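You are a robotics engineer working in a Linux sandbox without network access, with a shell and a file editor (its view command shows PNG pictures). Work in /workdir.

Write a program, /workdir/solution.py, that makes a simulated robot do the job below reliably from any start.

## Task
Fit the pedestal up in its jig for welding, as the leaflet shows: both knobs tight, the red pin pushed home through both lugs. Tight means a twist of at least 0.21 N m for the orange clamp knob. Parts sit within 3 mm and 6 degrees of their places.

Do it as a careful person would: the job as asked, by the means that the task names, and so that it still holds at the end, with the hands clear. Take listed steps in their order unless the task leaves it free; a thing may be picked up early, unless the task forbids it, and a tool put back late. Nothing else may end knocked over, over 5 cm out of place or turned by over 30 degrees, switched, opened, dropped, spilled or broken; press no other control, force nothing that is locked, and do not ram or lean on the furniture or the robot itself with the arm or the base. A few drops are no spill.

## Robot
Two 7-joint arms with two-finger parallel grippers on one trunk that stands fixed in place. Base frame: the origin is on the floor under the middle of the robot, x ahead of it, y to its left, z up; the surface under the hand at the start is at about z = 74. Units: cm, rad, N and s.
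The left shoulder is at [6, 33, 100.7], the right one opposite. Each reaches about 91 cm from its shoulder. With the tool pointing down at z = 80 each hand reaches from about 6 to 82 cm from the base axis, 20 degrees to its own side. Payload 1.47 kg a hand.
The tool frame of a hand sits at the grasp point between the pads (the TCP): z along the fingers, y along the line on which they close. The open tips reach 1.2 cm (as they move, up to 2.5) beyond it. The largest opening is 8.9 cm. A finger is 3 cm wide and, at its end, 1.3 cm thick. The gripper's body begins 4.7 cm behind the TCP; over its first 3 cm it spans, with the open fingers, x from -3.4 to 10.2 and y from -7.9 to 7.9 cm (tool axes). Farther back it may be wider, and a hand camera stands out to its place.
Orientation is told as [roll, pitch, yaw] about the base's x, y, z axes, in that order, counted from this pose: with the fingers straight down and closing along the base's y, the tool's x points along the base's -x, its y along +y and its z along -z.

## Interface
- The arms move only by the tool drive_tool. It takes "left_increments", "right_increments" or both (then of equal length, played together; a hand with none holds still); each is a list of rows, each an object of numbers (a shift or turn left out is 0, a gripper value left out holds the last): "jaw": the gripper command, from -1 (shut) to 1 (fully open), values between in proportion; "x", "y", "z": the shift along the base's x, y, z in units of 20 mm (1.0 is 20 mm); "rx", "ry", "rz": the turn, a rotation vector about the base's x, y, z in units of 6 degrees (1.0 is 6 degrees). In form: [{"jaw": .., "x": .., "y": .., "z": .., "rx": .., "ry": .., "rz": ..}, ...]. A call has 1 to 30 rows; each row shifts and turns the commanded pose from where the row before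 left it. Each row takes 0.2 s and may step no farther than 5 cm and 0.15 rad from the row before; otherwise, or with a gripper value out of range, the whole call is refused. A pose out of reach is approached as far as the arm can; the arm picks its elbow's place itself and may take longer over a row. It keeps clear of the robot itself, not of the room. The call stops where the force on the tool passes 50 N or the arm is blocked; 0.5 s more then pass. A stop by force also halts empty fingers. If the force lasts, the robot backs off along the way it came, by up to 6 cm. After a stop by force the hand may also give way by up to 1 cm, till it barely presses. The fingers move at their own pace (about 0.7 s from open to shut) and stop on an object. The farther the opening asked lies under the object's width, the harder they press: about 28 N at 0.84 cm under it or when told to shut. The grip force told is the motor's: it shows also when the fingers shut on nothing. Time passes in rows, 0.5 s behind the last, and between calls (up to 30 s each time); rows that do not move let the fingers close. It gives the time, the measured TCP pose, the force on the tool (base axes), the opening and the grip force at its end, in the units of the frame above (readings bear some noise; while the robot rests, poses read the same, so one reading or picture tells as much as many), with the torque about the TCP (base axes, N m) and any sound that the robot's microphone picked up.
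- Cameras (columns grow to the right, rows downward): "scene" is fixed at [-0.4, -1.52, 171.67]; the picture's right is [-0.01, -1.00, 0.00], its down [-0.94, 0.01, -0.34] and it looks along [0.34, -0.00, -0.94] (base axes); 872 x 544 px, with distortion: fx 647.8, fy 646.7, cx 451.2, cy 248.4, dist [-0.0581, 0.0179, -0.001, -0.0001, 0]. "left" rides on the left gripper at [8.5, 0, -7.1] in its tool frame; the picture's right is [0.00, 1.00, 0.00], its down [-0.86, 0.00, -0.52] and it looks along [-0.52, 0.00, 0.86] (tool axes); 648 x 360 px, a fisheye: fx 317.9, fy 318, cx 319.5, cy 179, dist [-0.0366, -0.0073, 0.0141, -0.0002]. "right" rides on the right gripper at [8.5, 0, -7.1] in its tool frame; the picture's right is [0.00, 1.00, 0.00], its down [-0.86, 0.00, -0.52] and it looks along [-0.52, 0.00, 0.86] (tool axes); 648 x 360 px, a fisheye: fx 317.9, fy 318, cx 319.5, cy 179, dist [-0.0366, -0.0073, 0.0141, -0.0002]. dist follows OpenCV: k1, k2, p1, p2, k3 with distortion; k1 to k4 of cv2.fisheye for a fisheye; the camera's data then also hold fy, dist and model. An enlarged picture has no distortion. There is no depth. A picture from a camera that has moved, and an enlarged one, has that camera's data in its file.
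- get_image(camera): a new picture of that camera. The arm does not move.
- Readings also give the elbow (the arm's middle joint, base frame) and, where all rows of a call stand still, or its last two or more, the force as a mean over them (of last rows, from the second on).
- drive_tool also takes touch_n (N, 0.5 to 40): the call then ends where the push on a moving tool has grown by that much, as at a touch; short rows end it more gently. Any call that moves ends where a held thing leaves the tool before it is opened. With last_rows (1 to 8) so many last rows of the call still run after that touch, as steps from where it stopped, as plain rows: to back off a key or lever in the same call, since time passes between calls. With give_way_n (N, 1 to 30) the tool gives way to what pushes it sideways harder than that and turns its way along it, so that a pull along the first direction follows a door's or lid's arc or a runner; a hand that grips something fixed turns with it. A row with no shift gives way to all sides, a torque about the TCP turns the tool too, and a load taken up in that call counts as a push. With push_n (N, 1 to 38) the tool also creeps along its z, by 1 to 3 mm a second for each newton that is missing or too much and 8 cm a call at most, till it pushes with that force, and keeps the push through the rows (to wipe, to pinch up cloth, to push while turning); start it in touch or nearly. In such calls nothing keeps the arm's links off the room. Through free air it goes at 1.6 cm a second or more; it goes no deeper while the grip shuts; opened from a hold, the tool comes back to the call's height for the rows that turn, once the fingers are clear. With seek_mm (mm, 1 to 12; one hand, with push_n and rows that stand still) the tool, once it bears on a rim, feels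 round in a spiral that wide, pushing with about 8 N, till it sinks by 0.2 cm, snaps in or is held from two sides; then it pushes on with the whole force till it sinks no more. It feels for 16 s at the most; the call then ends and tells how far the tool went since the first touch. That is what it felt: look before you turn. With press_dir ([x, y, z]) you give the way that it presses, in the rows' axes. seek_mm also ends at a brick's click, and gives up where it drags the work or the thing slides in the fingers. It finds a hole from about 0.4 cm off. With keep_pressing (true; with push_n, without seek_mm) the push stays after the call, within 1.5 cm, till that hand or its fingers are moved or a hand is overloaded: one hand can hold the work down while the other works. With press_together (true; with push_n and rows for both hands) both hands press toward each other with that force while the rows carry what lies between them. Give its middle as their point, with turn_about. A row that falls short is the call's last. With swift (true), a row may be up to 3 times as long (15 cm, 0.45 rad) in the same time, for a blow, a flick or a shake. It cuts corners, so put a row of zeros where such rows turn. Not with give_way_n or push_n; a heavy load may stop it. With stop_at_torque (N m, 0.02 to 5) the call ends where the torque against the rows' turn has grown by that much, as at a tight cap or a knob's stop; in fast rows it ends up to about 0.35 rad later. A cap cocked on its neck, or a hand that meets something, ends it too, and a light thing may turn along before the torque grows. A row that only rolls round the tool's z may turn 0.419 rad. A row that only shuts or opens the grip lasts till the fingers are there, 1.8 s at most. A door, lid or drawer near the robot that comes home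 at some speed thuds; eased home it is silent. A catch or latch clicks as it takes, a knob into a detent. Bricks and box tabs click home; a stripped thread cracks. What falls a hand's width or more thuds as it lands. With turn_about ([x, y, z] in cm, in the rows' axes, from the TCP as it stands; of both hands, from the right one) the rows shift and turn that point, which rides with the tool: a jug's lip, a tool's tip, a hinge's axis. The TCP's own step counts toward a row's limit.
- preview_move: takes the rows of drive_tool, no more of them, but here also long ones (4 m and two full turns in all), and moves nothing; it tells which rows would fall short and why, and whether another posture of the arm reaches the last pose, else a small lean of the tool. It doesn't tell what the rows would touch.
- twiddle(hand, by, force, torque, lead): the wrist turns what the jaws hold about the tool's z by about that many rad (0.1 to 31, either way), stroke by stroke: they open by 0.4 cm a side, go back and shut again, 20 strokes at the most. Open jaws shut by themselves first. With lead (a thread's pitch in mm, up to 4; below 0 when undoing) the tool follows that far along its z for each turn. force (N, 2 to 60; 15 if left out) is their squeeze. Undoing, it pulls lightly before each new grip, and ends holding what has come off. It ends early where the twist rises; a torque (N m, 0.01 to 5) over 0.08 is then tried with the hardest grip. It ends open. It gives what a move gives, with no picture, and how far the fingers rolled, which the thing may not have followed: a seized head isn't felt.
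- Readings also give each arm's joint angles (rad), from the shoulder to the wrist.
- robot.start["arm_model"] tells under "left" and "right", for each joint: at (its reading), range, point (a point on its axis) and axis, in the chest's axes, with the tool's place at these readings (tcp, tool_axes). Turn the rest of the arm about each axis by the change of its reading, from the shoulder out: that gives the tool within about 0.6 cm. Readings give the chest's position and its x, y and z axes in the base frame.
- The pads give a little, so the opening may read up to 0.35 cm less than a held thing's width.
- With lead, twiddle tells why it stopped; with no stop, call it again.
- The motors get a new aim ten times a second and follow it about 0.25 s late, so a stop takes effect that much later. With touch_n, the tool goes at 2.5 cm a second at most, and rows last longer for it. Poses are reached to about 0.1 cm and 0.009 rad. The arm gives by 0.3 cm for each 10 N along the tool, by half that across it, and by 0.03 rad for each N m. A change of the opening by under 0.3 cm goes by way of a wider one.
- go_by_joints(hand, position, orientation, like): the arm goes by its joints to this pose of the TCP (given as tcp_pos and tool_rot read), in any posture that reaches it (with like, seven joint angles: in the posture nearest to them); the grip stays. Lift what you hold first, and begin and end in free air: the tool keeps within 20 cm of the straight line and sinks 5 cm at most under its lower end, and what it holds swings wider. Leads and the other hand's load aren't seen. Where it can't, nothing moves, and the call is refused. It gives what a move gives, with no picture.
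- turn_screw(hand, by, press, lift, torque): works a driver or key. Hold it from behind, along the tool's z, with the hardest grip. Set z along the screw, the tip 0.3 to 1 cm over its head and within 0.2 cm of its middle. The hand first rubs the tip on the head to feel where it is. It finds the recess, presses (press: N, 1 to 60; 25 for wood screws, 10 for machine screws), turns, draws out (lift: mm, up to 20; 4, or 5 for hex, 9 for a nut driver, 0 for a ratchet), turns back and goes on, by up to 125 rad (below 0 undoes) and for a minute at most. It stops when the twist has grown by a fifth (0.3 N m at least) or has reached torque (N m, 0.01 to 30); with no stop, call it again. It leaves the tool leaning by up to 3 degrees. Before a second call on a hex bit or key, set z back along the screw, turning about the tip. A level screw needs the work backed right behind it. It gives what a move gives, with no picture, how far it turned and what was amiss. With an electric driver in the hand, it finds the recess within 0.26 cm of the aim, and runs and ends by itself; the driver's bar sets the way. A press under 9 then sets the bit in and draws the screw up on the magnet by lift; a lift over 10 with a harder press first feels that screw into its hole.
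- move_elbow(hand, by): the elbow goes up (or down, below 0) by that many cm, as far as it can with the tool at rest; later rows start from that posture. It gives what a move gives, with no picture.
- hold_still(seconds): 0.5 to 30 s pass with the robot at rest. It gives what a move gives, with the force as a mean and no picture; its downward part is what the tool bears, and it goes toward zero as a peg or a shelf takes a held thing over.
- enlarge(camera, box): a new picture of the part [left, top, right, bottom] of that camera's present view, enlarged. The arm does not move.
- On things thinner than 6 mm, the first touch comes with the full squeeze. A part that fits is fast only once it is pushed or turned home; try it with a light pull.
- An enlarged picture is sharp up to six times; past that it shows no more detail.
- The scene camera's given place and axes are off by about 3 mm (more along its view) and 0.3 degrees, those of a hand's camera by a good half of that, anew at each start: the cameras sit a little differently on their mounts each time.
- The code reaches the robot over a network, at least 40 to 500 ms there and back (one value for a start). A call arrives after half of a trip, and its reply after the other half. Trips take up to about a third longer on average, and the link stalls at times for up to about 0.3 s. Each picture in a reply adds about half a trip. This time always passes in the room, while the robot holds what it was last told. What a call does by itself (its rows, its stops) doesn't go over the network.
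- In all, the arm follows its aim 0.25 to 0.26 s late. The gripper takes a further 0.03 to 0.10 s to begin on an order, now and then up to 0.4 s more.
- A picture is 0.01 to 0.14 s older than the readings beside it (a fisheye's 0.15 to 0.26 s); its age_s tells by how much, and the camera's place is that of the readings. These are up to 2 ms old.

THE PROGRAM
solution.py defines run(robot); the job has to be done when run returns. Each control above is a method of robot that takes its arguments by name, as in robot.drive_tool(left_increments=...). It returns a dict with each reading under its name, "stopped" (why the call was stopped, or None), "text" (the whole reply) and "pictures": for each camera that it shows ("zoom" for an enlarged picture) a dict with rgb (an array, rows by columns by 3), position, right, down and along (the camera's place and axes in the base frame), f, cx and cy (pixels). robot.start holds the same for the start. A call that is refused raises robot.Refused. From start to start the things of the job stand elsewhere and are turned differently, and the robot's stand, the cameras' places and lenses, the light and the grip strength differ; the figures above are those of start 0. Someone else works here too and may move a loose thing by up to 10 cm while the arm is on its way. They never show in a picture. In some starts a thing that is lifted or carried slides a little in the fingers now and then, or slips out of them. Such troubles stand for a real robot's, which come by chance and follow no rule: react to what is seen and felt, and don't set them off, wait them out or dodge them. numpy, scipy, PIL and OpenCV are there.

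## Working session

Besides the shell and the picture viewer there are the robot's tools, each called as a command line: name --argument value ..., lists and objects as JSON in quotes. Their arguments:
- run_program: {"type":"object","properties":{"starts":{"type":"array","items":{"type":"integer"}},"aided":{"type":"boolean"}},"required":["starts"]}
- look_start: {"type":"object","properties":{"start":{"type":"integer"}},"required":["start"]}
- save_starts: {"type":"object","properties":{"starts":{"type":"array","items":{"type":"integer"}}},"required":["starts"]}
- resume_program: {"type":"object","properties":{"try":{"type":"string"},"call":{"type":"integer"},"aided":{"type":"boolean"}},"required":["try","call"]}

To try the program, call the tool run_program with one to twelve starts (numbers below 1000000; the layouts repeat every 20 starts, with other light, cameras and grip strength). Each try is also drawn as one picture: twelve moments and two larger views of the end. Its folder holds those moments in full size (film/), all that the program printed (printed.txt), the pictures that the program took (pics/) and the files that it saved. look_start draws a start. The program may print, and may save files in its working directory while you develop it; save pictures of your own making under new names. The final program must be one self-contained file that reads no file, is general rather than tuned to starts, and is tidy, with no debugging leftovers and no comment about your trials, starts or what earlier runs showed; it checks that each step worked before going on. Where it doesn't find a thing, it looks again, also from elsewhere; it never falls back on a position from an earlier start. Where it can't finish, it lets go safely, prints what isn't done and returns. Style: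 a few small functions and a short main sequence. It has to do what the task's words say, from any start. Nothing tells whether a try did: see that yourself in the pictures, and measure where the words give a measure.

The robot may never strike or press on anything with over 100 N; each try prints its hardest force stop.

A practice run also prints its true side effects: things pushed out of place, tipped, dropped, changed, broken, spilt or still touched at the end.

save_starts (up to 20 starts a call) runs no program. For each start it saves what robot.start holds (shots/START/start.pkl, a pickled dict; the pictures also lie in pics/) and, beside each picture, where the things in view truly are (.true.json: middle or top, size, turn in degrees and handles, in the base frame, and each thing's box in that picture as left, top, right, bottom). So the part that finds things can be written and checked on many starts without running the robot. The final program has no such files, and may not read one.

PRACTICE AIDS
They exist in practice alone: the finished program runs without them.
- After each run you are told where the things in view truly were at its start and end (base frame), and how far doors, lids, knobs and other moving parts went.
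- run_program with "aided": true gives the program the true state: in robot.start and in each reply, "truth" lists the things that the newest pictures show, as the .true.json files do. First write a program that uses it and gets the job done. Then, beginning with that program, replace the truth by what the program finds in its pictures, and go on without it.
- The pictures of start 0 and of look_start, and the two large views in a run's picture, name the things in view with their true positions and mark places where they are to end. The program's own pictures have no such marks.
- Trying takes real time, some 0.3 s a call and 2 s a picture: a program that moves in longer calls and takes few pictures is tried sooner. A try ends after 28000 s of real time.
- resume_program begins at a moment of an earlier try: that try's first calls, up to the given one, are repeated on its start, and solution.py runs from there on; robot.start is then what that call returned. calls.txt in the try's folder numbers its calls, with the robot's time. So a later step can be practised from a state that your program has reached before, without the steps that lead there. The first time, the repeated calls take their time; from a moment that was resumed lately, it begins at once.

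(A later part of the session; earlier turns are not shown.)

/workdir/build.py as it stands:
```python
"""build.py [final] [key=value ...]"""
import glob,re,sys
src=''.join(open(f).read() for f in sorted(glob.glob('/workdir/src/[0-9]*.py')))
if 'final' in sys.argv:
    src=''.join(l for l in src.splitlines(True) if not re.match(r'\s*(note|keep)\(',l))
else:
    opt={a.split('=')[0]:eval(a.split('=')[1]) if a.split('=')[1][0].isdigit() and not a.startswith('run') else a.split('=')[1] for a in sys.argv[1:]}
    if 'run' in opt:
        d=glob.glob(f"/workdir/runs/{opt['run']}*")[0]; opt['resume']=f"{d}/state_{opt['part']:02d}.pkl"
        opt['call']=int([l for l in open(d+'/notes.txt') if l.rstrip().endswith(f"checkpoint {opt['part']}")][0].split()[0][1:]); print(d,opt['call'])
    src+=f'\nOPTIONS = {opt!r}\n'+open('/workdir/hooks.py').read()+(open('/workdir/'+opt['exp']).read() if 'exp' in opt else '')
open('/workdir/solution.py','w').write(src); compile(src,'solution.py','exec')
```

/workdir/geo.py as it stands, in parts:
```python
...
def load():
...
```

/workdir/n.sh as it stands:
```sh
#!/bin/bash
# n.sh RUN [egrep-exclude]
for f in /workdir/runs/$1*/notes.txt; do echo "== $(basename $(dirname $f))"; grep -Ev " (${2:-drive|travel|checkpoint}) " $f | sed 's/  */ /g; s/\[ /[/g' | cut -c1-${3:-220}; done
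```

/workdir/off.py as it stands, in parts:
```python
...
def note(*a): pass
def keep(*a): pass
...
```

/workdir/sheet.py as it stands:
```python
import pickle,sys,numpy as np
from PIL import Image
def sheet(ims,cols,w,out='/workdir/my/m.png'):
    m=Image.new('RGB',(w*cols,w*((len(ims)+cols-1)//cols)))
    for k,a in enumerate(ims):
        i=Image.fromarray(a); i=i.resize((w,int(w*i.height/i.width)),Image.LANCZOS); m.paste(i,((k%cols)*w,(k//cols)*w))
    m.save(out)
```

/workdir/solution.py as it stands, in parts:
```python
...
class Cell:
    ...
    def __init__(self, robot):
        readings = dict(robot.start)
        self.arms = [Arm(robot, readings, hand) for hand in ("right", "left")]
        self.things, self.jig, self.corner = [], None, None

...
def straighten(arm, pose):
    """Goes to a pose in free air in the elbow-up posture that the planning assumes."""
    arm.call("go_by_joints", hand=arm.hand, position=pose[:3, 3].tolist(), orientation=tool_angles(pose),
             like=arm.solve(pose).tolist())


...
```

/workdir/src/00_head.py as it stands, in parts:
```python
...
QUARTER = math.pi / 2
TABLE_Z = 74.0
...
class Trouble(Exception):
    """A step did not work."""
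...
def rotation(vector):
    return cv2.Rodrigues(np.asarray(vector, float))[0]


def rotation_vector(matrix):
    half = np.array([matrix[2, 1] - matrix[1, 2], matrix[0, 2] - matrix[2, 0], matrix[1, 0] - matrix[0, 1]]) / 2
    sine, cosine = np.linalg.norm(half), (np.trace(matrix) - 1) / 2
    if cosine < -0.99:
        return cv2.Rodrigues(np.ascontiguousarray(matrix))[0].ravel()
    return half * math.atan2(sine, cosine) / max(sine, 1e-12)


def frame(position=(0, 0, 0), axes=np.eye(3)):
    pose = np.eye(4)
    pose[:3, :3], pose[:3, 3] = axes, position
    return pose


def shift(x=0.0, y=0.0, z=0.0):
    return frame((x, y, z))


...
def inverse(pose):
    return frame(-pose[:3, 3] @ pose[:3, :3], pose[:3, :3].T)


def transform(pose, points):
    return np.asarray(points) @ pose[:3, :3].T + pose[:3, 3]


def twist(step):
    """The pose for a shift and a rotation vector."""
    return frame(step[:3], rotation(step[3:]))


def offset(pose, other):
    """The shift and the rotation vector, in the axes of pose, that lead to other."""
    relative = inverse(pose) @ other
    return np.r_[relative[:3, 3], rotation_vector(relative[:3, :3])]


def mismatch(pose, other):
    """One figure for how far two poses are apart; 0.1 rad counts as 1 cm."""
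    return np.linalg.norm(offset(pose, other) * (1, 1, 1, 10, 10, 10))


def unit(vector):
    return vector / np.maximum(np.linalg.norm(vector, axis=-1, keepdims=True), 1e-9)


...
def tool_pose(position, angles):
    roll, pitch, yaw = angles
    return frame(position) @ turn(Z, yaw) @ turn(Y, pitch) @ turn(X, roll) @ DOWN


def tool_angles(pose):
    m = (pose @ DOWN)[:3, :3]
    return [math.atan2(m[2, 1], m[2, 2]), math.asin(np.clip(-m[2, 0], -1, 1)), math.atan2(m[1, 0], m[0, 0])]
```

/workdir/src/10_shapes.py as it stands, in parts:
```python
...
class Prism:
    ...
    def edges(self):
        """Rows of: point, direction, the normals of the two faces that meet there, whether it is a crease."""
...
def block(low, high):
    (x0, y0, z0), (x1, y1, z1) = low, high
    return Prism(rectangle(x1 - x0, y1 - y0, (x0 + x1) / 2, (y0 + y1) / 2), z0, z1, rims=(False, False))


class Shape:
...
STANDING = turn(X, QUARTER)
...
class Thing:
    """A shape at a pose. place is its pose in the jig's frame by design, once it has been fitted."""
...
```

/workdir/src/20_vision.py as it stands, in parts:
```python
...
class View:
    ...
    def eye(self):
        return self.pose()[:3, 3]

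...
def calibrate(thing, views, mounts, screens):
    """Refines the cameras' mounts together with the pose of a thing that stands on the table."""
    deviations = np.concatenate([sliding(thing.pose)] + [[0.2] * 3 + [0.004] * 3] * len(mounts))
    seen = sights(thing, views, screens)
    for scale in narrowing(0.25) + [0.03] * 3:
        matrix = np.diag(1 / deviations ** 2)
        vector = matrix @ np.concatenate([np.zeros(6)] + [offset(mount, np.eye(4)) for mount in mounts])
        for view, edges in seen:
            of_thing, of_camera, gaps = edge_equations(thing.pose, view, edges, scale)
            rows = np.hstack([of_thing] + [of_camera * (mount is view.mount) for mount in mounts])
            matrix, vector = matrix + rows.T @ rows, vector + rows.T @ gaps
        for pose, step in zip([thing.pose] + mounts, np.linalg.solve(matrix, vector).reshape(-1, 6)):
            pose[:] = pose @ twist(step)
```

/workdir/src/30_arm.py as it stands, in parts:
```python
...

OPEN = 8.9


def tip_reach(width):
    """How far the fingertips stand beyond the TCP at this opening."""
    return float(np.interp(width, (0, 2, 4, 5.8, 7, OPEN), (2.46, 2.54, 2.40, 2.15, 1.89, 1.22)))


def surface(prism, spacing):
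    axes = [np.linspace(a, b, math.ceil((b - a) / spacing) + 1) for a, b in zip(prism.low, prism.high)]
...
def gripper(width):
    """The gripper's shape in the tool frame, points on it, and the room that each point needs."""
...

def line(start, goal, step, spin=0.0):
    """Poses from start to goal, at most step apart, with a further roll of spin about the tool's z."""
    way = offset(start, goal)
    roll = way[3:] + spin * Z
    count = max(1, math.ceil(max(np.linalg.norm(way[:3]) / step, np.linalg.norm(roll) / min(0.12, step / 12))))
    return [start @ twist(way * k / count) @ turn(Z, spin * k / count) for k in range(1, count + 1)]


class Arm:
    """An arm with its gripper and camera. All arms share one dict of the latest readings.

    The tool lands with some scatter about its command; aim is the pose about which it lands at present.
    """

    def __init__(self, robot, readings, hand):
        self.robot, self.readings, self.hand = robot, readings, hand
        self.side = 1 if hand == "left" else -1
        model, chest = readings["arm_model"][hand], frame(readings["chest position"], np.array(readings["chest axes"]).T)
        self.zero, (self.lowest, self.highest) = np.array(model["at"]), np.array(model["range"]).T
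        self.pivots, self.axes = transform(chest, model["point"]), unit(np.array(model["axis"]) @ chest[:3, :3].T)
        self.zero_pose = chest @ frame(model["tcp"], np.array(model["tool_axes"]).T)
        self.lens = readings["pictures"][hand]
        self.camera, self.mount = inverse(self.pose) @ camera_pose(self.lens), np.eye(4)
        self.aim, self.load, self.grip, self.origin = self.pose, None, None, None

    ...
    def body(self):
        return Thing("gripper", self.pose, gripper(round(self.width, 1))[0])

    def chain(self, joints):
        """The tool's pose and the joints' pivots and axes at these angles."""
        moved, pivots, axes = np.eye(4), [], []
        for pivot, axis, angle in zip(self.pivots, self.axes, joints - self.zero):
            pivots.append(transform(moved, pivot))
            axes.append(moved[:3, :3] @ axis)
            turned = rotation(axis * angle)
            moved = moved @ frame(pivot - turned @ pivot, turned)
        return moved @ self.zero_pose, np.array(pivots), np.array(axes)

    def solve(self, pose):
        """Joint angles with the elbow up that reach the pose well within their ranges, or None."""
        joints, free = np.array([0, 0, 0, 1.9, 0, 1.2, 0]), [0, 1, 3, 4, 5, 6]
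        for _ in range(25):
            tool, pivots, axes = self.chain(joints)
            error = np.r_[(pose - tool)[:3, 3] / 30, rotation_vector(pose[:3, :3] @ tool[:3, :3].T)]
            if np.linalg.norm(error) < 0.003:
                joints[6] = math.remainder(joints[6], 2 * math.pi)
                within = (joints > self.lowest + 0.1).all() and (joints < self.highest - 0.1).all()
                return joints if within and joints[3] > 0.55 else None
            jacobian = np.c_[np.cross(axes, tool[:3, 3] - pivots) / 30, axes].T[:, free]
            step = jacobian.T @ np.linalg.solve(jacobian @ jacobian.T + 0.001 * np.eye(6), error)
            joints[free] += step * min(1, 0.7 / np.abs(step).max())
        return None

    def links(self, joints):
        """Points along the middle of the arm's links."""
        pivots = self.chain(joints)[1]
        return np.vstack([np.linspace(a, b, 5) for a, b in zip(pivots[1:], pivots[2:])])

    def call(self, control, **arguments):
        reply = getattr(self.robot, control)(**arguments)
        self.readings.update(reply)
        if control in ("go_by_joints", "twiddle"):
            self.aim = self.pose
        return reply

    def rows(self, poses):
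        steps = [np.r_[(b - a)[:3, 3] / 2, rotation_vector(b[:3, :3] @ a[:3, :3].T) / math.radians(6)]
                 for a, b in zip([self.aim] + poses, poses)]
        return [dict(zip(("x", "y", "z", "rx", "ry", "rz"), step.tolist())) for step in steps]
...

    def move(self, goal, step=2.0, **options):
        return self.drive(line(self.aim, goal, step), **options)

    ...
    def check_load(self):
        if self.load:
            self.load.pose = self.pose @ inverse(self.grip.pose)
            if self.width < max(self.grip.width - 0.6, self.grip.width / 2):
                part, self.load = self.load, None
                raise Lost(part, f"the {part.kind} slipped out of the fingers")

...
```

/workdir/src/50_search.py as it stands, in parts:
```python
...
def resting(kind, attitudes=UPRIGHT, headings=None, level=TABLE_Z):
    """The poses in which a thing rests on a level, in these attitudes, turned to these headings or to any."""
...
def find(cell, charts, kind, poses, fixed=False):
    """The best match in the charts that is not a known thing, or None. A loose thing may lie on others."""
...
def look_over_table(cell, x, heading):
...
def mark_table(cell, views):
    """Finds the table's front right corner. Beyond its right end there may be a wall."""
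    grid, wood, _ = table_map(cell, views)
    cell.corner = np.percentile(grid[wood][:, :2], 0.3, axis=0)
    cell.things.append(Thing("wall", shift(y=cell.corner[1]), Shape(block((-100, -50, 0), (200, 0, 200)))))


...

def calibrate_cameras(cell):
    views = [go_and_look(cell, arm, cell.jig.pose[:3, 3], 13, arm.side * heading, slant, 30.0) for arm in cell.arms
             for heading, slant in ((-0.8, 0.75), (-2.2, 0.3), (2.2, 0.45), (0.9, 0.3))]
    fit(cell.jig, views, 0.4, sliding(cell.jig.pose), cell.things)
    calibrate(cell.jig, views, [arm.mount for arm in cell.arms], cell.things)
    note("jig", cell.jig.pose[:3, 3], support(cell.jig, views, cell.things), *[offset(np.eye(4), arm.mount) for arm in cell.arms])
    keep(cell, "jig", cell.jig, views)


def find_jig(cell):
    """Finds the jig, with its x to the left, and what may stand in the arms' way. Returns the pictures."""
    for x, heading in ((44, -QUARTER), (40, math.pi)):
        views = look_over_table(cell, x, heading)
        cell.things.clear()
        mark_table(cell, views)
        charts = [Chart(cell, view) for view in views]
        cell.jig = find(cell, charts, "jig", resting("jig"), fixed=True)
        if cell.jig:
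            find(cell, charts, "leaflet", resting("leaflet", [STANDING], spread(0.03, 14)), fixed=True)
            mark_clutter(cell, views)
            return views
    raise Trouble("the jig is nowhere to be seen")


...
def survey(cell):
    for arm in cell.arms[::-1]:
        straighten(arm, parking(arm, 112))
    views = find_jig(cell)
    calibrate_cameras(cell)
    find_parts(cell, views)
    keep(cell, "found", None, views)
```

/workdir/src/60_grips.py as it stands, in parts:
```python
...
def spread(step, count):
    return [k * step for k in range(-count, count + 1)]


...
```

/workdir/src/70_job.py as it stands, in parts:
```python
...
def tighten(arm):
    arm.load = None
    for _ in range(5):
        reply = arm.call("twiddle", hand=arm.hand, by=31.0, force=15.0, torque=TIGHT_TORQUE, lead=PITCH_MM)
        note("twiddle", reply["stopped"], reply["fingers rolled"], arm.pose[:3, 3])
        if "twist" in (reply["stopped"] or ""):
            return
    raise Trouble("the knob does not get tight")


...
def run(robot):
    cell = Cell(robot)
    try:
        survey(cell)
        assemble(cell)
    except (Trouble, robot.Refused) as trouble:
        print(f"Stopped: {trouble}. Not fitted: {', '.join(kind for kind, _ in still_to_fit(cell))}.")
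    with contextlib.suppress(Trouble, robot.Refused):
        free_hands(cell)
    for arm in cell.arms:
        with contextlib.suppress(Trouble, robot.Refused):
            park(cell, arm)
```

```bash
cd /workdir && cp -r src src_v1 && python3 - <<'E'
import re
p='src/30_arm.py'; s=open(p).read()
s=s.replace('''OPEN = 8.9

''','''OPEN = 8.9
BENT = np.array([0, 0, 0, QUARTER, 0, 0, 0])
# Balls that cover the right arm's links in the posture BENT: joints before it, place from the shoulder, radius.
LINKS = np.array([(2, 0, 0, 0, 6.2), (2, -1, 5.5, 3, 5.8), (2, -2, 5.5, 12, 5.8), (2, -1, 0, 14, 6), (3, 0, 0, 21, 5.5),
                  (3, 5.3, 1.5, 29.3, 5.5), (4, 5.3, -6.3, 29.3, 5.2), (4, 10, -6.3, 34, 5.2), (4, 15, -5, 37, 5.5),
                  (4, 16, 0, 37, 5.2), (5, 23, 0, 37, 5), (5, 28, -3, 37, 5), (5, 34, -5, 37, 5), (5, 39.5, -5, 37, 5),
                  (6, 39.5, 1, 37, 5), (6, 39.5, 0, 44.6, 5.2)])

''')
a=s.index('def line('); b=s.index('class Arm')
s=s[:a]+'''def line(start, goal, step):
    """Poses from start to goal, at most step apart."""
    way = offset(start, goal)
    count = max(1, math.ceil(max(np.linalg.norm(way[:3]) / step, np.linalg.norm(way[3:]) / min(0.12, step / 12))))
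    return [start @ twist(way * k / count) for k in range(1, count + 1)]


'''+s[b:]
s=s.replace('''        self.lens = readings''','''        self.rests = np.linalg.inv(self.chain(BENT))[LINKS[:, 0].astype(int) - 1]
        self.lens = readings''')
a=s.index('    def chain('); b=s.index('    def move(')
s=s[:a]+'''    def chain(self, joints):
        """For each link, the motion that takes it from the model's posture to these angles."""
        turns = [rotation(axis * angle) for axis, angle in zip(self.axes, joints - self.zero)]
        motions = [frame(pivot - turned @ pivot, turned) for pivot, turned in zip(self.pivots, turns)]
        return np.array(list(itertools.accumulate(motions, np.matmul)))

    def tool_at(self, joints):
        return self.chain(joints)[-1] @ self.zero_pose

    def links(self, joints):
        """The middles of the balls that cover the links."""
        places = np.c_[self.pivots[0] + LINKS[:, 1:4] * (1, -self.side, 1), np.ones(len(LINKS))]
        return (self.chain(joints)[LINKS[:, 0].astype(int) - 1] @ self.rests @ places[..., None])[:, :3, 0]

    def touches(self, points, room):
        gaps = np.linalg.norm(points[:, None] - self.links(self.joints), axis=-1) - LINKS[:, 4]
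        return (gaps.min(1) < room).any() or self.body().touches(points, room)

    def solve(self, pose, seed):
        """Joint angles near the seed, with its third one kept, that reach the pose within their ranges; or None."""
        joints, free = np.array(seed, float), [0, 1, 3, 4, 5, 6]
        for _ in range(25):
            motions = self.chain(joints)
            tool, axes = motions[-1] @ self.zero_pose, (motions[:, :3, :3] @ self.axes[..., None])[..., 0]
            error = np.r_[(pose - tool)[:3, 3] / 30, rotation_vector(pose[:3, :3] @ tool[:3, :3].T)]
            if np.linalg.norm(error) < 0.003:
                joints[6] = math.remainder(joints[6], 2 * math.pi)
                return joints if (joints > self.lowest).all() and (joints < self.highest).all() else None
            pivots = (motions[:, :3, :3] @ self.pivots[..., None])[..., 0] + motions[:, :3, 3]
            jacobian = np.c_[np.cross(axes, tool[:3, 3] - pivots) / 30, axes].T[:, free]
            step = jacobian.T @ np.linalg.solve(jacobian @ jacobian.T + 0.001 * np.eye(6), error)
            joints[free] += step * min(1, 0.7 / np.abs(step).max())
        return None

    def call(self, control, **arguments):
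        reply = getattr(self.robot, control)(**arguments)
        self.readings.update(reply)
        return reply

    def settle(self, goal, stopped):
        """Brings the aim up to date after a move, and checks that the load is still there."""
        if stopped:
            way = unit((goal - self.aim)[:3, 3])
            self.aim = frame(way * (way @ (self.pose - self.aim)[:3, 3])) @ self.aim
        else:
            self.aim = goal @ twist(0.35 * offset(goal, self.pose))
        note("drive", self.hand, offset(self.aim, self.pose), stopped and stopped[:90], self.readings.get("sound") or "")
        if mismatch(self.aim, self.pose) > 0.6:
            self.aim = self.pose
        self.check_load()
        return stopped

    def swing(self, goal, joints):
        """Goes to the goal by the joints. Returns why the arm was stopped, or None."""
        reply = self.call("go_by_joints", hand=self.hand, position=goal[:3, 3].tolist(),
                          orientation=tool_angles(goal), like=joints.tolist())
        return self.settle(goal, reply["stopped"])

    def drive(self, poses, **options):
        """Drives through the poses. Returns why the arm was stopped, or None."""
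        steps = [np.r_[(b - a)[:3, 3] / 2, rotation_vector(b[:3, :3] @ a[:3, :3].T) / math.radians(6)]
                 for a, b in zip([self.aim] + poses, poses)]
        rows, stopped = [dict(zip(("x", "y", "z", "rx", "ry", "rz"), step.tolist())) for step in steps], None
        while rows and not stopped:
            stopped = self.call("drive_tool", **{self.hand + "_increments": rows[:30]}, **options)["stopped"]
            rows = rows[30:]
        return self.settle(poses[-1], stopped)

'''+s[b:]
open(p,'w').write(s)
E
cat > src/40_cell.py <<'E'
# ---------------------------------------------------------------- moving about the cell

SWIVELS = (0, 0.35, -0.35, 0.7, -0.7)
BETWEEN_ARMS = 4.5


def wall(y):
    return Thing("wall", shift(y=y), Shape(block((-100, -50, 0), (200, 0, 200))))


class Cell:
    """The arms and all that is known to be on the table. Till the right wall is seen, it is taken to be close."""

    def __init__(self, robot):
        readings = dict(robot.start)
        self.arms = [Arm(robot, readings, hand) for hand in ("right", "left")]
        self.things, self.jig, self.corner = [wall(self.arms[0].pivots[0, 1] - 14)], None, None

    def other(self, arm):
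        return self.arms[arm is self.arms[0]]

    def fitted(self):
        return [thing for thing in self.things if thing.place is not None]

    def loose(self, kind):
        return [thing for thing in self.things if thing.kind == kind and thing.place is None]

    def is_clear(self, points, room, ignore=None):
        return (points[:, 2] - room > TABLE_Z).all() and \
            not any(thing.touches(points, room) for thing in self.things if thing is not ignore)

    def hand_is_clear(self, pose, width, ignore=None, least=0.0):
        _, points, room = gripper(round(width, 1))
        return self.is_clear(transform(pose, points), np.maximum(room, least), ignore)

    def postures(self, arm, pose):
        """Joint angles that reach the pose at ease with the links clear of the room, the highest elbow first."""
        joints = np.array([0, 0, 0, 1.9, 0, 1.2, 0])
        for swivel in SWIVELS:
            joints = arm.solve(pose, np.r_[joints[:2], swivel, joints[3:]])
            if joints is None:
                return
            at_ease = np.minimum(joints - arm.lowest, arm.highest - joints).min() > 0.2 and joints[3] > 0.55
            if at_ease and self.is_clear(arm.links(joints), LINKS[:, 4] + 1.5):
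                yield joints

    def posture(self, arm, pose):
        return next(self.postures(arm, pose), None)

    def look(self, arm, point, radius):
        view = arm.look(point, radius)
        view.screens = [each.body() for each in self.arms]
        return view


def passes(cell, arm, pose):
    """Whether the hand and its load have room at this pose on their way."""
    if arm.load:
        points = transform(pose @ inverse(arm.grip.pose), arm.load.shape.edges[::2, :3])
        if not cell.is_clear(points, 1.0, arm.load):
            return False
    return cell.hand_is_clear(pose, arm.width, arm.load, 1.0)


def arm_passes(cell, arm, joints):
    """Whether the links keep clear of the room, and the arm with its hand clear of the other arm."""
    links, hand = arm.links(joints), transform(arm.tool_at(joints), gripper(round(arm.width, 1))[1][::3])
    room = BETWEEN_ARMS + np.r_[LINKS[:, 4], np.zeros(len(hand))]
    return cell.is_clear(links, LINKS[:, 4] + 0.5) and not cell.other(arm).touches(np.vstack([links, hand]), room)


def sweep(arm, first, last):
    """The postures on the way from first to last, so close that the hand moves about 1.5 cm between them."""
    length = mismatch(arm.tool_at(first), arm.tool_at(last)) + 10 * np.abs(last - first).max()
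    return np.linspace(first, last, 2 + int(length / 2))[1:]


def route(cell, arm, goal):
    """The lowest free way straight up, across by the joints and straight down to the goal, or None.

    It is given by the two poses at the top and the joint angles for the second one.
    """
    heights = min(arm.aim[2, 3], goal[2, 3]) + np.array([0, 1.5, 3, 5, 7, 10, 14, 20, 28])
    for arrival, height in itertools.product(cell.postures(arm, goal), heights):
        start, end = (shift(z=max(height - pose[2, 3], 0)) @ pose for pose in (arm.aim, goal))
        first, last = arm.solve(start, arm.joints), arm.solve(end, arrival)
        if first is not None and last is not None:
            across = sweep(arm, first, last)
            if all(arm_passes(cell, arm, joints) for joints in [arrival, *across[::2], last]) \
                    and all(passes(cell, arm, arm.tool_at(joints)) for joints in [first, *across]):
                return start, end, last
    return None


def try_travel(cell, arm, goal, other_busy=False):
    """Takes the tool to the goal, after parking the other arm if that is in the way. False if there is no way."""
    other, way = cell.other(arm), route(cell, arm, goal)
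    if not way and not (other_busy or other.load) and mismatch(other.pose, parking(other)) > 1:
        park(cell, other)
        way = route(cell, arm, goal)
    if not way:
        note("no route", arm.hand, goal[:3, 3])
        return False
    start, end, joints = way
    try:
        stopped = (mismatch(arm.aim, start) > 0.1 and arm.move(start)) or arm.swing(end, joints) \
            or (mismatch(end, goal) > 0.1 and arm.move(goal))
    except arm.robot.Refused:
        note("refused", arm.hand, goal[:3, 3], joints)
        return False
    note("travel", arm.hand, goal[:3, 3], arm.joints, round(end[2, 3], 1))
    if stopped or mismatch(arm.pose, goal) > 1:
        note(arm.readings["text"])
        raise Trouble(f"the {arm.hand} arm did not arrive")
    return True


def travel(cell, arm, goal):
    if not try_travel(cell, arm, goal):
        raise Trouble(f"the {arm.hand} arm finds no free way")


def parking(arm):
    return tool_pose((44, 32 * arm.side, 114), (0, 0, math.pi))


def park(cell, arm):
    return try_travel(cell, arm, parking(arm), other_busy=True)


def viewpoint(arm, point, heading, slant, distance):
    """The tool pose from which the camera sees the point along this heading, slant from the vertical."""
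    off_axis = np.clip(slant, 0.25, 0.5)
    target = arm.camera[:3, 3] + distance * np.array([-math.sin(off_axis), 0, math.cos(off_axis)])
    return tool_pose(point, (0, off_axis - slant, heading)) @ frame(-target)


def go_to_view(cell, arm, point, heading, slant, distance, other_busy=False):
    """Goes to the free viewpoint whose heading is nearest to the one asked for."""
    for change in sorted(np.arange(-3.0, 3.1, 0.25), key=abs):
        pose = viewpoint(arm, point, heading + change, slant, distance)
        if cell.posture(arm, pose) is not None and passes(cell, arm, pose) \
                and (mismatch(arm.pose, pose) < 1 or try_travel(cell, arm, pose, other_busy)):
            return
    raise Trouble(f"the {arm.hand} camera has no view of the place")


def go_and_look(cell, arm, point, radius, heading, slant=0.5, distance=26.0):
    go_to_view(cell, arm, point, heading, slant, distance)
    return cell.look(arm, point, radius)


E
python3 - <<'E'
p='/workdir/src/50_search.py'; s=open(p).read()
s=s.replace('''    cell.things.append(Thing("wall", shift(y=cell.corner[1]), Shape(block((-100, -50, 0), (200, 0, 200)))))''','''    cell.things.append(wall(cell.corner[1]))''')
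s=s.replace('''    views = [go_and_look(cell, arm, cell.jig.pose[:3, 3], 13, arm.side * heading, slant, 30.0) for arm in cell.arms
             for heading, slant in ((-0.8, 0.75), (-2.2, 0.3), (2.2, 0.45), (0.9, 0.3))]
''','''    stations = [(-0.8, 0.9, 36), (-1.57, 0.3, 18), (-2.4, 0.3, 38), (2.2, 0.45, 18), (0.9, 0.3, 28)]
    views = [go_and_look(cell, arm, cell.jig.pose[:3, 3], 13, arm.side * heading, slant, distance)
             for arm in cell.arms for heading, slant, distance in stations]
''')
s=s.replace('''            find(cell, charts, "leaflet", resting("leaflet", [STANDING], spread(0.03, 14)), fixed=True)
''','''            find_leaflet(cell)
''')
s=s.replace('''def calibrate_cameras''','''def find_leaflet(cell):
    view = go_and_look(cell, cell.arms[0], cell.jig.pose[:3, 3] + (32, 0, 8), 45, 0.2, 0.8, 52.0)
    keep(cell, "leaflet", None, [view])


def calibrate_cameras''')
s=s.replace('''        straighten(arm, parking(arm, 112))''','''        park(cell, arm)''')
open(p,'w').write(s)
p='/workdir/src/70_job.py'; s=open(p).read()
s=s.replace('''        note("twiddle"''','''        arm.aim = arm.pose
        note("twiddle"''')
open(p,'w').write(s)
E
cat > t16.py <<'E'
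import off
from off import *
off.note=lambda *a: print('   ',*a) if a[0] in('no route',) else None
import json
for s in range(20):
    class R:
        class Refused(Exception): pass
        start=pickle.load(open(f'/workdir/shots/{s}/start.pkl','rb'))
    c=Cell(R); out=[]
    for a in c.arms[::-1]:
        t=time.time(); w=route(c,a,parking(a))
        P=np.linspace(a.joints,c.posture(a,parking(a)),20)
        out+=[w is not None,round(min((a.links(j)[:,1]-LINKS[:,4]).min() for j in P),1),round((a.links(a.joints)[:,1]-LINKS[:,4]).min(),1),a.pose[:3,3].round(),round(time.time()-t,2)]
        if w: a.readings[a.hand+'_joint angles']=w[2]; a.readings[a.hand+'_tcp_pos']=w[1][:3,3]; a.readings[a.hand+'_tool_rot']=tool_angles(w[1])
    print(s,*out)
E
python3 t16.py
```

```text
0 True 7.8 7.8 [ 44.  13. 101.] 0.13 True -44.6 -41.3 [ 54. -35. 101.] 0.11
1 True -6.0 -6.0 [ 46.  -1. 101.] 0.11 False -54.5 -54.5 [ 41. -49. 109.] 0.32
2 True -7.6 -7.6 [ 46.  -2. 106.] 0.11 True -44.6 -40.7 [ 40. -35. 108.] 0.1
3 True -7.6 -7.6 [ 46.  -2. 101.] 0.12 False -53.5 -53.5 [ 42. -48. 104.] 0.28
4 True -1.6 -1.6 [ 46.   4. 100.] 0.13 True -44.6 -39.2 [ 43. -32. 105.] 0.11
5 True -2.1 -2.1 [ 52.   3. 100.] 0.13 False -55.6 -55.6 [ 38. -26. 110.] 0.35
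6 True -3.9 -3.9 [ 51.   1. 106.] 0.11 False -46.4 -46.4 [ 42. -41. 102.] 1.13
7 True 0.6 0.6 [ 39.   6. 107.] 0.11 True -44.6 -39.2 [ 44. -30. 100.] 0.11
8 True 1.7 1.7 [ 39.   7. 108.] 0.11 True -47.8 -47.8 [ 33. -22. 102.] 0.16
9 True 9.9 9.9 [ 44.  15. 105.] 0.11 True -44.6 -39.2 [ 53. -29. 101.] 0.11
10 True -5.0 -5.0 [ 46.   0. 100.] 0.12 True -44.6 -43.6 [ 45. -37. 108.] 0.1
11 True -11.7 -11.7 [ 39.  -7. 106.] 0.12 False -53.8 -53.8 [ 42. -49. 109.] 0.34
12 True 2.4 2.4 [ 46.   8. 103.] 0.1 True -45.1 -45.1 [ 48. -38. 100.] 0.1
13 True -4.6 -4.6 [ 46.   1. 108.] 0.11 False -49.7 -49.7 [ 44. -44. 100.] 0.21
14 True -6.4 -6.4 [ 46.  -1. 110.] 0.1 False -47.7 -47.7 [ 47. -41. 101.] 0.21
15 True 6.8 6.8 [ 45.  12. 104.] 0.11 True -47.1 -47.1 [ 39. -24. 104.] 0.16
16 True -8.1 -8.1 [ 39.  -3. 110.] 0.12 False -49.8 -49.8 [ 46. -44. 102.] 0.23
17 True 1.6 1.6 [ 46.   7. 102.] 0.13 True -44.6 -42.5 [ 46. -35. 103.] 0.1
18 True -9.7 -9.7 [ 39.  -5. 107.] 0.11 False -51.3 -51.3 [ 45. -46. 105.] 0.24
19 True 4.4 4.4 [ 45.  10. 103.] 0.09 True -44.6 -41.7 [ 45. -34. 102.] 0.09
```

```bash
cd /workdir && python3 - <<'E'
p='/workdir/src/40_cell.py'; s=open(p).read()
s=s.replace('''on the table. Till the right wall is seen, it is taken to be close."""''','''on the table."""''')
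s=s.replace("[wall(self.arms[0].pivots[0, 1] - 14)], None, None","[], None, None")
open(p,'w').write(s)
p='/workdir/src/50_search.py'; s=open(p).read()
s=s.replace('''        views = look_over_table(cell, x, heading)
        cell.things.clear()
''','''        cell.things = [wall(cell.arms[0].pivots[0, 1] - 14)]
        views = look_over_table(cell, x, heading)
        cell.things.clear()
''')
open(p,'w').write(s)
E
python3 t16.py | grep -c False
cat > e_survey.py <<'E'

def find_parts(cell, views): pass
def assemble(cell): pass
E
python3 build.py exp=e_survey.py
```

```text
0
```

run_program --starts '[0,1,3,4,8,11]'

```text
start 0: the program ran to its end; ended at 115 s after 53 calls; force stops 0; side effects: none; picture: runs/021_start0/film.png
truly, at the start (base frame, cm): long foot plate middle [26.6, 17.5, 75.0], turned 113.0 degrees; short top plate middle [41.4, 25.8, 75.7], turned -94.0 degrees; long web middle [52.5, 18.0, 77.5], turned -90.0 degrees; cross rib middle [52.5, -3.5, 76.9], turned -90.0 degrees; eye lug middle [52.5, -14.0, 76.8], turned -90.0 degrees; long web middle [52.5, 6.0, 77.5], turned -90.0 degrees; cross rib middle [52.5, -8.5, 76.9], turned -90.0 degrees; eye lug middle [52.5, -19.0, 76.8], turned -90.0 degrees; red gauge pin middle [40.4, -27.0, 76.4], turned 0.0 degrees; orange clamp knob middle [43.2, -35.6, 75.6], turned -47.0 degrees; orange clamp knob middle [61.3, -19.9, 75.6], turned 80.0 degrees; pedestal leaflet middle [68.6, 5.1, 87.3], turned -91.0 degrees; blue plug middle [39.3, 45.2, 74.8], turned 0.0 degrees; red plug middle [34.9, 45.8, 74.8], turned 0.0 degrees; yellow plug middle [43.7, 47.2, 74.8], turned 0.0 degrees; white plug middle [30.5, 44.9, 74.8], turned 0.0 degrees
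truly, at the end (base frame, cm): long foot plate middle [26.6, 17.5, 75.0], turned 113.0 degrees; short top plate middle [41.4, 25.8, 75.7], turned -94.0 degrees; long web middle [52.5, 18.0, 77.5], turned -90.0 degrees; cross rib middle [52.5, -3.5, 76.9], turned -90.0 degrees; eye lug middle [52.5, -14.0, 76.8], turned -90.0 degrees; long web middle [52.5, 6.0, 77.5], turned -90.0 degrees; cross rib middle [52.5, -8.5, 76.9], turned -90.0 degrees; eye lug middle [52.5, -19.0, 76.8], turned -90.0 degrees; red gauge pin middle [40.4, -27.0, 76.4], turned 0.0 degrees; orange clamp knob middle [43.2, -35.6, 75.6], turned -47.0 degrees; orange clamp knob middle [61.3, -19.9, 75.6], turned 80.0 degrees; blue plug middle [39.3, 45.2, 74.8], turned 0.0 degrees; yellow plug middle [43.7, 47.2, 74.8], turned 0.0 degrees; red plug middle [34.9, 45.8, 74.8], turned 0.0 degrees; white plug middle [30.5, 44.9, 74.8], turned 0.0 degrees

start 1: the program ran to its end; ended at 102 s after 42 calls; force stops 0; side effects: none; picture: runs/021_start1/film.png
truly, at the start (base frame, cm): long foot plate middle [33.4, 6.6, 75.5], turned -107.0 degrees; short top plate middle [48.4, -4.7, 75.3], turned 101.0 degrees; long web middle [57.5, 3.0, 77.5], turned -90.0 degrees; cross rib middle [57.5, -18.5, 76.9], turned -90.0 degrees; eye lug middle [57.5, -29.0, 76.8], turned -90.0 degrees; long web middle [57.5, -9.0, 77.5], turned -90.0 degrees; cross rib middle [57.5, -23.5, 76.9], turned -90.0 degrees; eye lug middle [57.5, -34.0, 76.8], turned -90.0 degrees; red gauge pin middle [45.4, -42.0, 76.4], turned 0.0 degrees; orange clamp knob middle [58.1, -43.2, 75.6], turned 165.0 degrees; orange clamp knob middle [38.6, -55.9, 75.6], turned -165.0 degrees; blue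 plug middle [44.3, 30.1, 74.8], turned 0.0 degrees; red plug middle [39.9, 30.7, 74.8], turned 0.0 degrees; white plug middle [35.5, 29.8, 74.8], turned 0.0 degrees; yellow plug middle [48.7, 32.1, 74.8], turned 0.0 degrees; pedestal leaflet middle [76.6, -25.7, 87.3], turned -81.0 degrees
truly, at the end (base frame, cm): long foot plate middle [33.4, 6.6, 75.5], turned -107.0 degrees; short top plate middle [48.4, -4.7, 75.3], turned 101.0 degrees; long web middle [57.5, 3.0, 77.5], turned -90.0 degrees; cross rib middle [57.5, -18.5, 76.9], turned -90.0 degrees; eye lug middle [57.5, -29.0, 76.8], turned -90.0 degrees; long web middle [57.5, -9.0, 77.5], turned -90.0 degrees; cross rib middle [57.5, -23.5, 76.9], turned -90.0 degrees; eye lug middle [57.5, -34.0, 76.8], turned -90.0 degrees; red gauge pin middle [45.4, -42.0, 76.4], turned 0.0 degrees; orange clamp knob middle [58.1, -43.2, 75.6], turned 165.0 degrees; orange clamp knob middle [38.6, -55.9, 75.6], turned -165.0 degrees; blue plug middle [44.3, 30.1, 74.8], turned 0.0 degrees; red plug middle [39.9, 30.7, 74.8], turned 0.0 degrees; yellow plug middle [48.7, 32.1, 74.8], turned 0.0 degrees; white plug middle [35.5, 29.8, 74.8], turned 0.0 degrees; green plug middle [31.1, 32.7, 74.8], turned 0.0 degrees
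Stopped: the left camera has no view of the place. Not fitted: foot plate, knob, knob, web, web, rib, rib, top plate, lug, lug, pin.

start 3: the program ran to its end; ended at 106 s after 43 calls; force stops 0; side effects: none; picture: runs/021_start3/film.png
truly, at the start (base frame, cm): long foot plate middle [39.1, 5.3, 75.7], turned 102.0 degrees; short top plate middle [53.0, 14.3, 75.1], turned -40.0 degrees; long web middle [62.5, 3.0, 77.5], turned -90.0 degrees; cross rib middle [62.5, -18.5, 76.9], turned -90.0 degrees; eye lug middle [62.5, -29.0, 76.8], turned -90.0 degrees; long web middle [62.5, -9.0, 77.5], turned -90.0 degrees; cross rib middle [62.5, -23.5, 76.9], turned -90.0 degrees; eye lug middle [62.5, -34.0, 76.8], turned -90.0 degrees; red gauge pin middle [50.4, -42.0, 76.4], turned 0.0 degrees; orange clamp knob middle [38.1, -22.3, 75.6], turned 36.0 degrees; orange clamp knob middle [36.1, -32.0, 75.6], turned 136.0 degrees; blue plug middle [49.3, 30.1, 74.8], turned 0.0 degrees; white plug middle [40.5, 29.8, 74.8], turned 0.0 degrees; red plug middle [44.9, 30.7, 74.8], turned 0.0 degrees; pedestal leaflet middle [83.9, -15.3, 87.3], turned -95.0 degrees; yellow plug middle [53.7, 32.1, 74.8], turned 0.0 degrees
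truly, at the end (base frame, cm): long foot plate middle [39.1, 5.3, 75.7], turned 102.0 degrees; short top plate middle [53.0, 14.3, 75.1], turned -40.0 degrees; long web middle [62.5, 3.0, 77.5], turned -90.0 degrees; cross rib middle [62.5, -18.5, 76.9], turned -90.0 degrees; eye lug middle [62.5, -29.0, 76.8], turned -90.0 degrees; long web middle [62.5, -9.0, 77.5], turned -90.0 degrees; cross rib middle [62.5, -23.5, 76.9], turned -90.0 degrees; eye lug middle [62.5, -34.0, 76.8], turned -90.0 degrees; red gauge pin middle [50.4, -42.0, 76.4], turned 0.0 degrees; orange clamp knob middle [38.1, -22.3, 75.6], turned 36.0 degrees; orange clamp knob middle [36.1, -32.0, 75.6], turned 136.0 degrees; red plug middle [44.9, 30.7, 74.8], turned 0.0 degrees; white plug middle [40.5, 29.8, 74.8], turned 0.0 degrees; blue plug middle [49.3, 30.1, 74.8], turned 0.0 degrees; green plug middle [36.1, 32.7, 74.8], turned 0.0 degrees; yellow plug middle [53.7, 32.1, 74.8], turned 0.0 degrees
Stopped: the left camera has no view of the place. Not fitted: foot plate, knob, knob, web, web, rib, rib, top plate, lug, lug, pin.

start 4: the program ran to its end; ended at 113 s after 51 calls; force stops 0; side effects: none; picture: runs/021_start4/film.png
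truly, at the start (base frame, cm): long foot plate middle [39.6, 12.6, 75.7], turned -80.0 degrees; short top plate middle [53.5, 17.0, 75.4], turned -31.0 degrees; long web middle [62.5, 8.0, 77.5], turned -90.0 degrees; cross rib middle [62.5, -13.5, 76.9], turned -90.0 degrees; eye lug middle [62.5, -24.0, 76.8], turned -90.0 degrees; long web middle [62.5, -4.0, 77.5], turned -90.0 degrees; cross rib middle [62.5, -18.5, 76.9], turned -90.0 degrees; eye lug middle [62.5, -29.0, 76.8], turned -90.0 degrees; red gauge pin middle [50.4, -37.0, 76.4], turned 0.0 degrees; orange clamp knob middle [38.3, -2.0, 75.6], turned -64.0 degrees; orange clamp knob middle [49.4, -27.9, 75.6], turned 86.0 degrees; blue plug middle [49.3, 35.2, 74.8], turned 0.0 degrees; white plug middle [40.5, 34.9, 74.8], turned 0.0 degrees; red plug middle [44.9, 35.8, 74.8], turned 0.0 degrees; yellow plug middle [53.7, 37.2, 74.8], turned 0.0 degrees; green plug middle [36.1, 37.8, 74.8], turned 0.0 degrees
truly, at the end (base frame, cm): long foot plate middle [39.6, 12.6, 75.7], turned -80.0 degrees; short top plate middle [53.5, 17.0, 75.4], turned -31.0 degrees; long web middle [62.5, 8.0, 77.5], turned -90.0 degrees; cross rib middle [62.5, -13.5, 76.9], turned -90.0 degrees; eye lug middle [62.5, -24.0, 76.8], turned -90.0 degrees; long web middle [62.5, -4.0, 77.5], turned -90.0 degrees; cross rib middle [62.5, -18.5, 76.9], turned -90.0 degrees; eye lug middle [62.5, -29.0, 76.8], turned -90.0 degrees; red gauge pin middle [50.4, -37.0, 76.4], turned 0.0 degrees; orange clamp knob middle [38.3, -2.0, 75.6], turned -64.0 degrees; orange clamp knob middle [49.4, -27.9, 75.6], turned 86.0 degrees; red plug middle [44.9, 35.8, 74.8], turned 0.0 degrees; white plug middle [40.5, 34.9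, 74.8], turned 0.0 degrees; blue plug middle [49.3, 35.2, 74.8], turned 0.0 degrees; green plug middle [36.1, 37.8, 74.8], turned 0.0 degrees; yellow plug middle [53.7, 37.2, 74.8], turned 0.0 degrees

start 8: the program ran to its end; ended at 112 s after 54 calls; force stops 0; side effects: none; picture: runs/021_start8/film.png
truly, at the start (base frame, cm): long foot plate middle [25.3, 0.6, 74.3], turned 99.0 degrees; short top plate middle [44.9, 24.2, 75.3], turned -143.0 degrees; long web middle [52.5, 18.0, 77.5], turned -90.0 degrees; cross rib middle [52.5, -3.5, 76.9], turned -90.0 degrees; eye lug middle [52.5, -14.0, 76.8], turned -90.0 degrees; long web middle [52.5, 6.0, 77.5], turned -90.0 degrees; cross rib middle [52.5, -8.5, 76.9], turned -90.0 degrees; eye lug middle [52.5, -19.0, 76.8], turned -90.0 degrees; red gauge pin middle [40.4, -27.0, 76.4], turned 0.0 degrees; orange clamp knob middle [36.4, -38.4, 75.6], turned -111.0 degrees; orange clamp knob middle [29.8, -30.0, 75.6], turned 156.0 degrees; pedestal leaflet middle [71.9, -3.6, 87.3], turned -89.0 degrees
truly, at the end (base frame, cm): long foot plate middle [25.3, 0.6, 74.3], turned 99.0 degrees; short top plate middle [44.9, 24.2, 75.3], turned -143.0 degrees; long web middle [52.5, 18.0, 77.5], turned -90.0 degrees; cross rib middle [52.5, -3.5, 76.9], turned -90.0 degrees; eye lug middle [52.5, -14.0, 76.8], turned -90.0 degrees; long web middle [52.5, 6.0, 77.5], turned -90.0 degrees; cross rib middle [52.5, -8.5, 76.9], turned -90.0 degrees; eye lug middle [52.5, -19.0, 76.8], turned -90.0 degrees; red gauge pin middle [40.4, -27.0, 76.4], turned 0.0 degrees; orange clamp knob middle [36.4, -38.4, 75.6], turned -111.0 degrees; orange clamp knob middle [29.8, -30.0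, 75.6], turned 156.0 degrees; blue plug middle [39.3, 45.1, 74.8], turned 0.0 degrees; yellow plug middle [43.7, 47.1, 74.8], turned 0.0 degrees; red plug middle [34.9, 45.7, 74.8], turned 0.0 degrees; white plug middle [30.5, 44.8, 74.8], turned 0.0 degrees

start 11: the program ran to its end; ended at 95 s after 40 calls; force stops 0; side effects: none; picture: runs/021_start11/film.png
truly, at the start (base frame, cm): long foot plate middle [33.3, -1.4, 75.5], turned 123.0 degrees; short top plate middle [48.4, -6.2, 75.6], turned -132.0 degrees; long web middle [57.5, -2.0, 77.5], turned -90.0 degrees; cross rib middle [57.5, -23.5, 76.9], turned -90.0 degrees; eye lug middle [57.5, -34.0, 76.8], turned -90.0 degrees; long web middle [57.5, -14.0, 77.5], turned -90.0 degrees; cross rib middle [57.5, -28.5, 76.9], turned -90.0 degrees; eye lug middle [57.5, -39.0, 76.8], turned -90.0 degrees; red gauge pin middle [45.4, -47.0, 76.4], turned 0.0 degrees; orange clamp knob middle [44.4, -56.2, 75.6], turned 140.0 degrees; orange clamp knob middle [37.4, -46.6, 75.6], turned 124.0 degrees; white plug middle [35.5, 24.8, 74.8], turned 0.0 degrees; blue plug middle [44.3, 25.1, 74.8], turned 0.0 degrees; red plug middle [39.9, 25.7, 74.8], turned 0.0 degrees
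truly, at the end (base frame, cm): long foot plate middle [33.3, -1.4, 75.5], turned 123.0 degrees; short top plate middle [48.4, -6.2, 75.6], turned -132.0 degrees; long web middle [57.5, -2.0, 77.5], turned -90.0 degrees; cross rib middle [57.5, -23.5, 76.9], turned -90.0 degrees; eye lug middle [57.5, -34.0, 76.8], turned -90.0 degrees; long web middle [57.5, -14.0, 77.5], turned -90.0 degrees; cross rib middle [57.5, -28.5, 76.9], turned -90.0 degrees; eye lug middle [57.5, -39.0, 76.8], turned -90.0 degrees; red gauge pin middle [45.4, -47.0, 76.4], turned 0.0 degrees; orange clamp knob middle [44.4, -56.2, 75.6], turned 140.0 degrees; orange clamp knob middle [37.4, -46.6, 75.6], turned 124.0 degrees; yellow plug middle [48.7, 27.1, 74.8], turned 0.0 degrees; blue plug middle [44.3, 25.1, 74.8], turned 0.0 degrees; red plug middle [39.9, 25.7, 74.8], turned 0.0 degrees; white plug middle [35.5, 24.8, 74.8], turned 0.0 degrees; green plug middle [31.1, 27.7, 74.8], turned 0.0 degrees
Stopped: the left camera has no view of the place. Not fitted: foot plate, knob, knob, web, web, rib, rib, top plate, lug, lug, pin.
```

```bash
cd /workdir; ./n.sh 021 'drive|travel|clutter' 200
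```

```text
== 021_start0
#14 t24 c16 find jig 0.628 [37.08 -2.625 76.36 ] [0.16 0.51 0.59 0.63 0.63]
#51 t107 c24 jig [36.965 -2.988 76.352] 0.782 [-0.094 -0.001 0.019 0.001 0.002 -0.003] [-0.039 0.182 -0.141 -0.002 0. -0.005]
#53 t115 c24 END
== 021_start1
#14 t21 c17 find jig 0.711 [41.975 -18.059 76.36 ] [0.26 0.33 0.71 0.71 0.71]
#38 t79 c20 no route left [41.988 -21.269 86.546]
#38 t79 c21 no route left [41.193 -21.173 86.546]
#38 t79 c21 no route left [42.782 -21.166 86.546]
#38 t79 c21 no route left [40.447 -20.882 86.546]
#38 t79 c21 no route left [39.796 -20.416 86.546]
#38 t79 c21 no route left [39.281 -19.804 86.546]
#38 t79 c22 no route left [44.684 -19.783 86.546]
#38 t79 c22 no route left [38.933 -19.083 86.546]
#38 t79 c22 no route left [45.026 -19.059 86.546]
#38 t79 c23 no route left [38.774 -18.298 86.546]
#38 t79 c23 no route left [45.179 -18.273 86.546]
#41 t89 c24 no route left [43.973 -16.242 105.652]
#41 t89 c25 no route left [44.36 -16.793 105.652]
#41 t89 c25 no route left [43.462 -15.805 105.652]
#41 t89 c26 no route left [44.599 -17.422 105.652]
#41 t89 c26 no route left [42.858 -15.507 105.652]
#41 t89 c27 no route left [44.675 -18.091 105.652]
#41 t89 c27 no route left [42.199 -15.368 105.652]
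#41 t89 c28 no route left [44.583 -18.758 105.652]
#41 t89 c28 no route left [41.526 -15.396 105.652]
#41 t89 c28 no route left [44.329 -19.382 105.652]
#41 t89 c29 no route left [40.882 -15.59 105.652]
#41 t89 c29 no route left [43.928 -19.923 105.652]
#41 t89 c29 no route left [39.832 -16.417 105.652]
#41 t89 c30 no route left [42.796 -20.631 105.652]
#41 t89 c30 no route left [39.493 -16.998 105.652]
#41 t89 c31 no route left [42.134 -20.754 105.652]
#41 t89 c31 no route left [39.307 -17.645 105.652]
#41 t89 c32 no route left [41.462 -20.709 105.652]
#41 t89 c32 no route left [39.288 -18.318 105.652]
#41 t89 c33 no route left [40.822 -20.5 105.652]
#41 t89 c33 no route left [39.436 -18.975 105.652]
#41 t89 c33 no route left [40.254 -20.139 105.652]
#41 t89 c34 no route left [39.742 -19.575 105.652]
#41 t89 c34 no route right [44. -32. 114.]
#42 t102 c34 END
== 021_start11
#14 t20 c19 find jig 0.648 [42.091 -22.95 76.36 ] [0.14 0.26 0.65 0.65 0.65]
#38 t79 c22 no route left [42.093 -26.11 86.536]
#38 t79 c23 no route left [41.311 -26.013 86.536]
#38 t79 c23 no route left [42.875 -26.012 86.536]
#38 t79 c24 no route left [40.578 -25.725 86.536]
#38 t79 c24 no route left [39.938 -25.264 86.536]
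#38 t79 c25 no route left [39.432 -24.66 86.536]
#38 t79 c25 no route left [44.752 -24.655 86.536]
#38 t79 c26 no route left [39.092 -23.949 86.536]
#38 t79 c26 no route left [45.091 -23.944 86.536]
#38 t79 c27 no route left [38.938 -23.176 86.536]
#38 t79 c27 no route left [45.244 -23.171 86.536]
#38 t79 c28 no route left [38.98 -22.389 86.536]
#38 t79 c28 no route left [45.2 -22.384 86.536]
#38 t79 c29 no route left [39.216 -21.637 86.536]
#38 t79 c29 no route left [44.964 -21.632 86.536]
#38 t79 c30 no route left [39.63 -20.966 86.536]
#38 t79 c30 no route left [44.548 -20.962 86.536]
#38 t79 c31 no route left [40.197 -20.419 86.536]
#38 t79 c31 no route left [43.98 -20.416 86.536]
#38 t79 c32 no route left [40.882 -20.029 86.536]
#38 t79 c32 no route left [43.295 -20.027 86.536]
#38 t79 c33 no route left [41.642 -19.821 86.536]
#38 t79 c33 no route left [42.534 -19.82 86.536]
#40 t95 c34 END
== 021_start3
#14 t23 c18 find jig 0.623 [46.752 -18.007 76.36 ] [0.2 0.27 0.27 0.56 0.62]
#38 t87 c21 no route left [46.805 -21.148 86.536]
#38 t87 c22 no route left [46.026 -21.063 86.536]
#38 t87 c22 no route left [47.58 -21.037 86.536]
#38 t87 c23 no route left [45.293 -20.788 86.536]
#38 t87 c23 no route left [44.65 -20.341 86.536]
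#38 t87 c23 no route left [44.138 -19.748 86.536]
#38 t87 c24 no route left [49.423 -19.66 86.536]
#38 t87 c24 no route left [43.788 -19.047 86.536]
#38 t87 c25 no route left [49.749 -18.947 86.536]
#38 t87 c25 no route left [43.623 -18.282 86.536]
#38 t87 c26 no route left [49.889 -18.177 86.536]
#38 t87 c26 no route left [43.652 -17.499 86.536]
#38 t87 c27 no route left [49.833 -17.396 86.536]
#41 t99 c27 no route left [48.31 -15.716 105.643]
#41 t99 c28 no route left [47.695 -15.402 105.643]
#41 t99 c28 no route left [47.021 -15.25 105.643]
#41 t99 c28 no route left [46.331 -15.269 105.643]
#41 t99 c28 no route left [45.666 -15.458 105.643]
#41 t99 c28 no route left [44.577 -16.291 105.643]
#41 t99 c29 no route left [44.22 -16.882 105.643]
#41 t99 c29 no route left [44.021 -17.544 105.643]
#41 t99 c29 no route left [43.991 -18.234 105.643]
#41 t99 c30 no route left [44.133 -18.91 105.643]
#41 t99 c30 no route left [44.438 -19.53 105.643]
#43 t105 c30 END
== 021_start4
#14 t25 c19 find jig 0.519 [46.899 -12.249 76.36 ] [0.27 0.41 0.51 0.51 0.52]
#49 t105 c27 jig [46.946 -12.933 76.35 ] 0.772 [-0.087 0.087 -0.279 -0.004 0.001 -0.003] [0.015 0.071 -0.065 -0.006 0. -0.001]
#51 t113 c27 END
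== 021_start8
#14 t22 c18 find jig 0.741 [36.78 -2.918 76.36 ] [0.16 0.19 0.74 0.74 0.74]
#52 t104 c26 jig [36.927 -2.975 76.342] 0.801 [0.153 -0.013 -0.173 0.001 0.001 -0.001] [0.143 -0.022 0.205 -0.001 -0. -0.001]
#54 t112 c26 END
```

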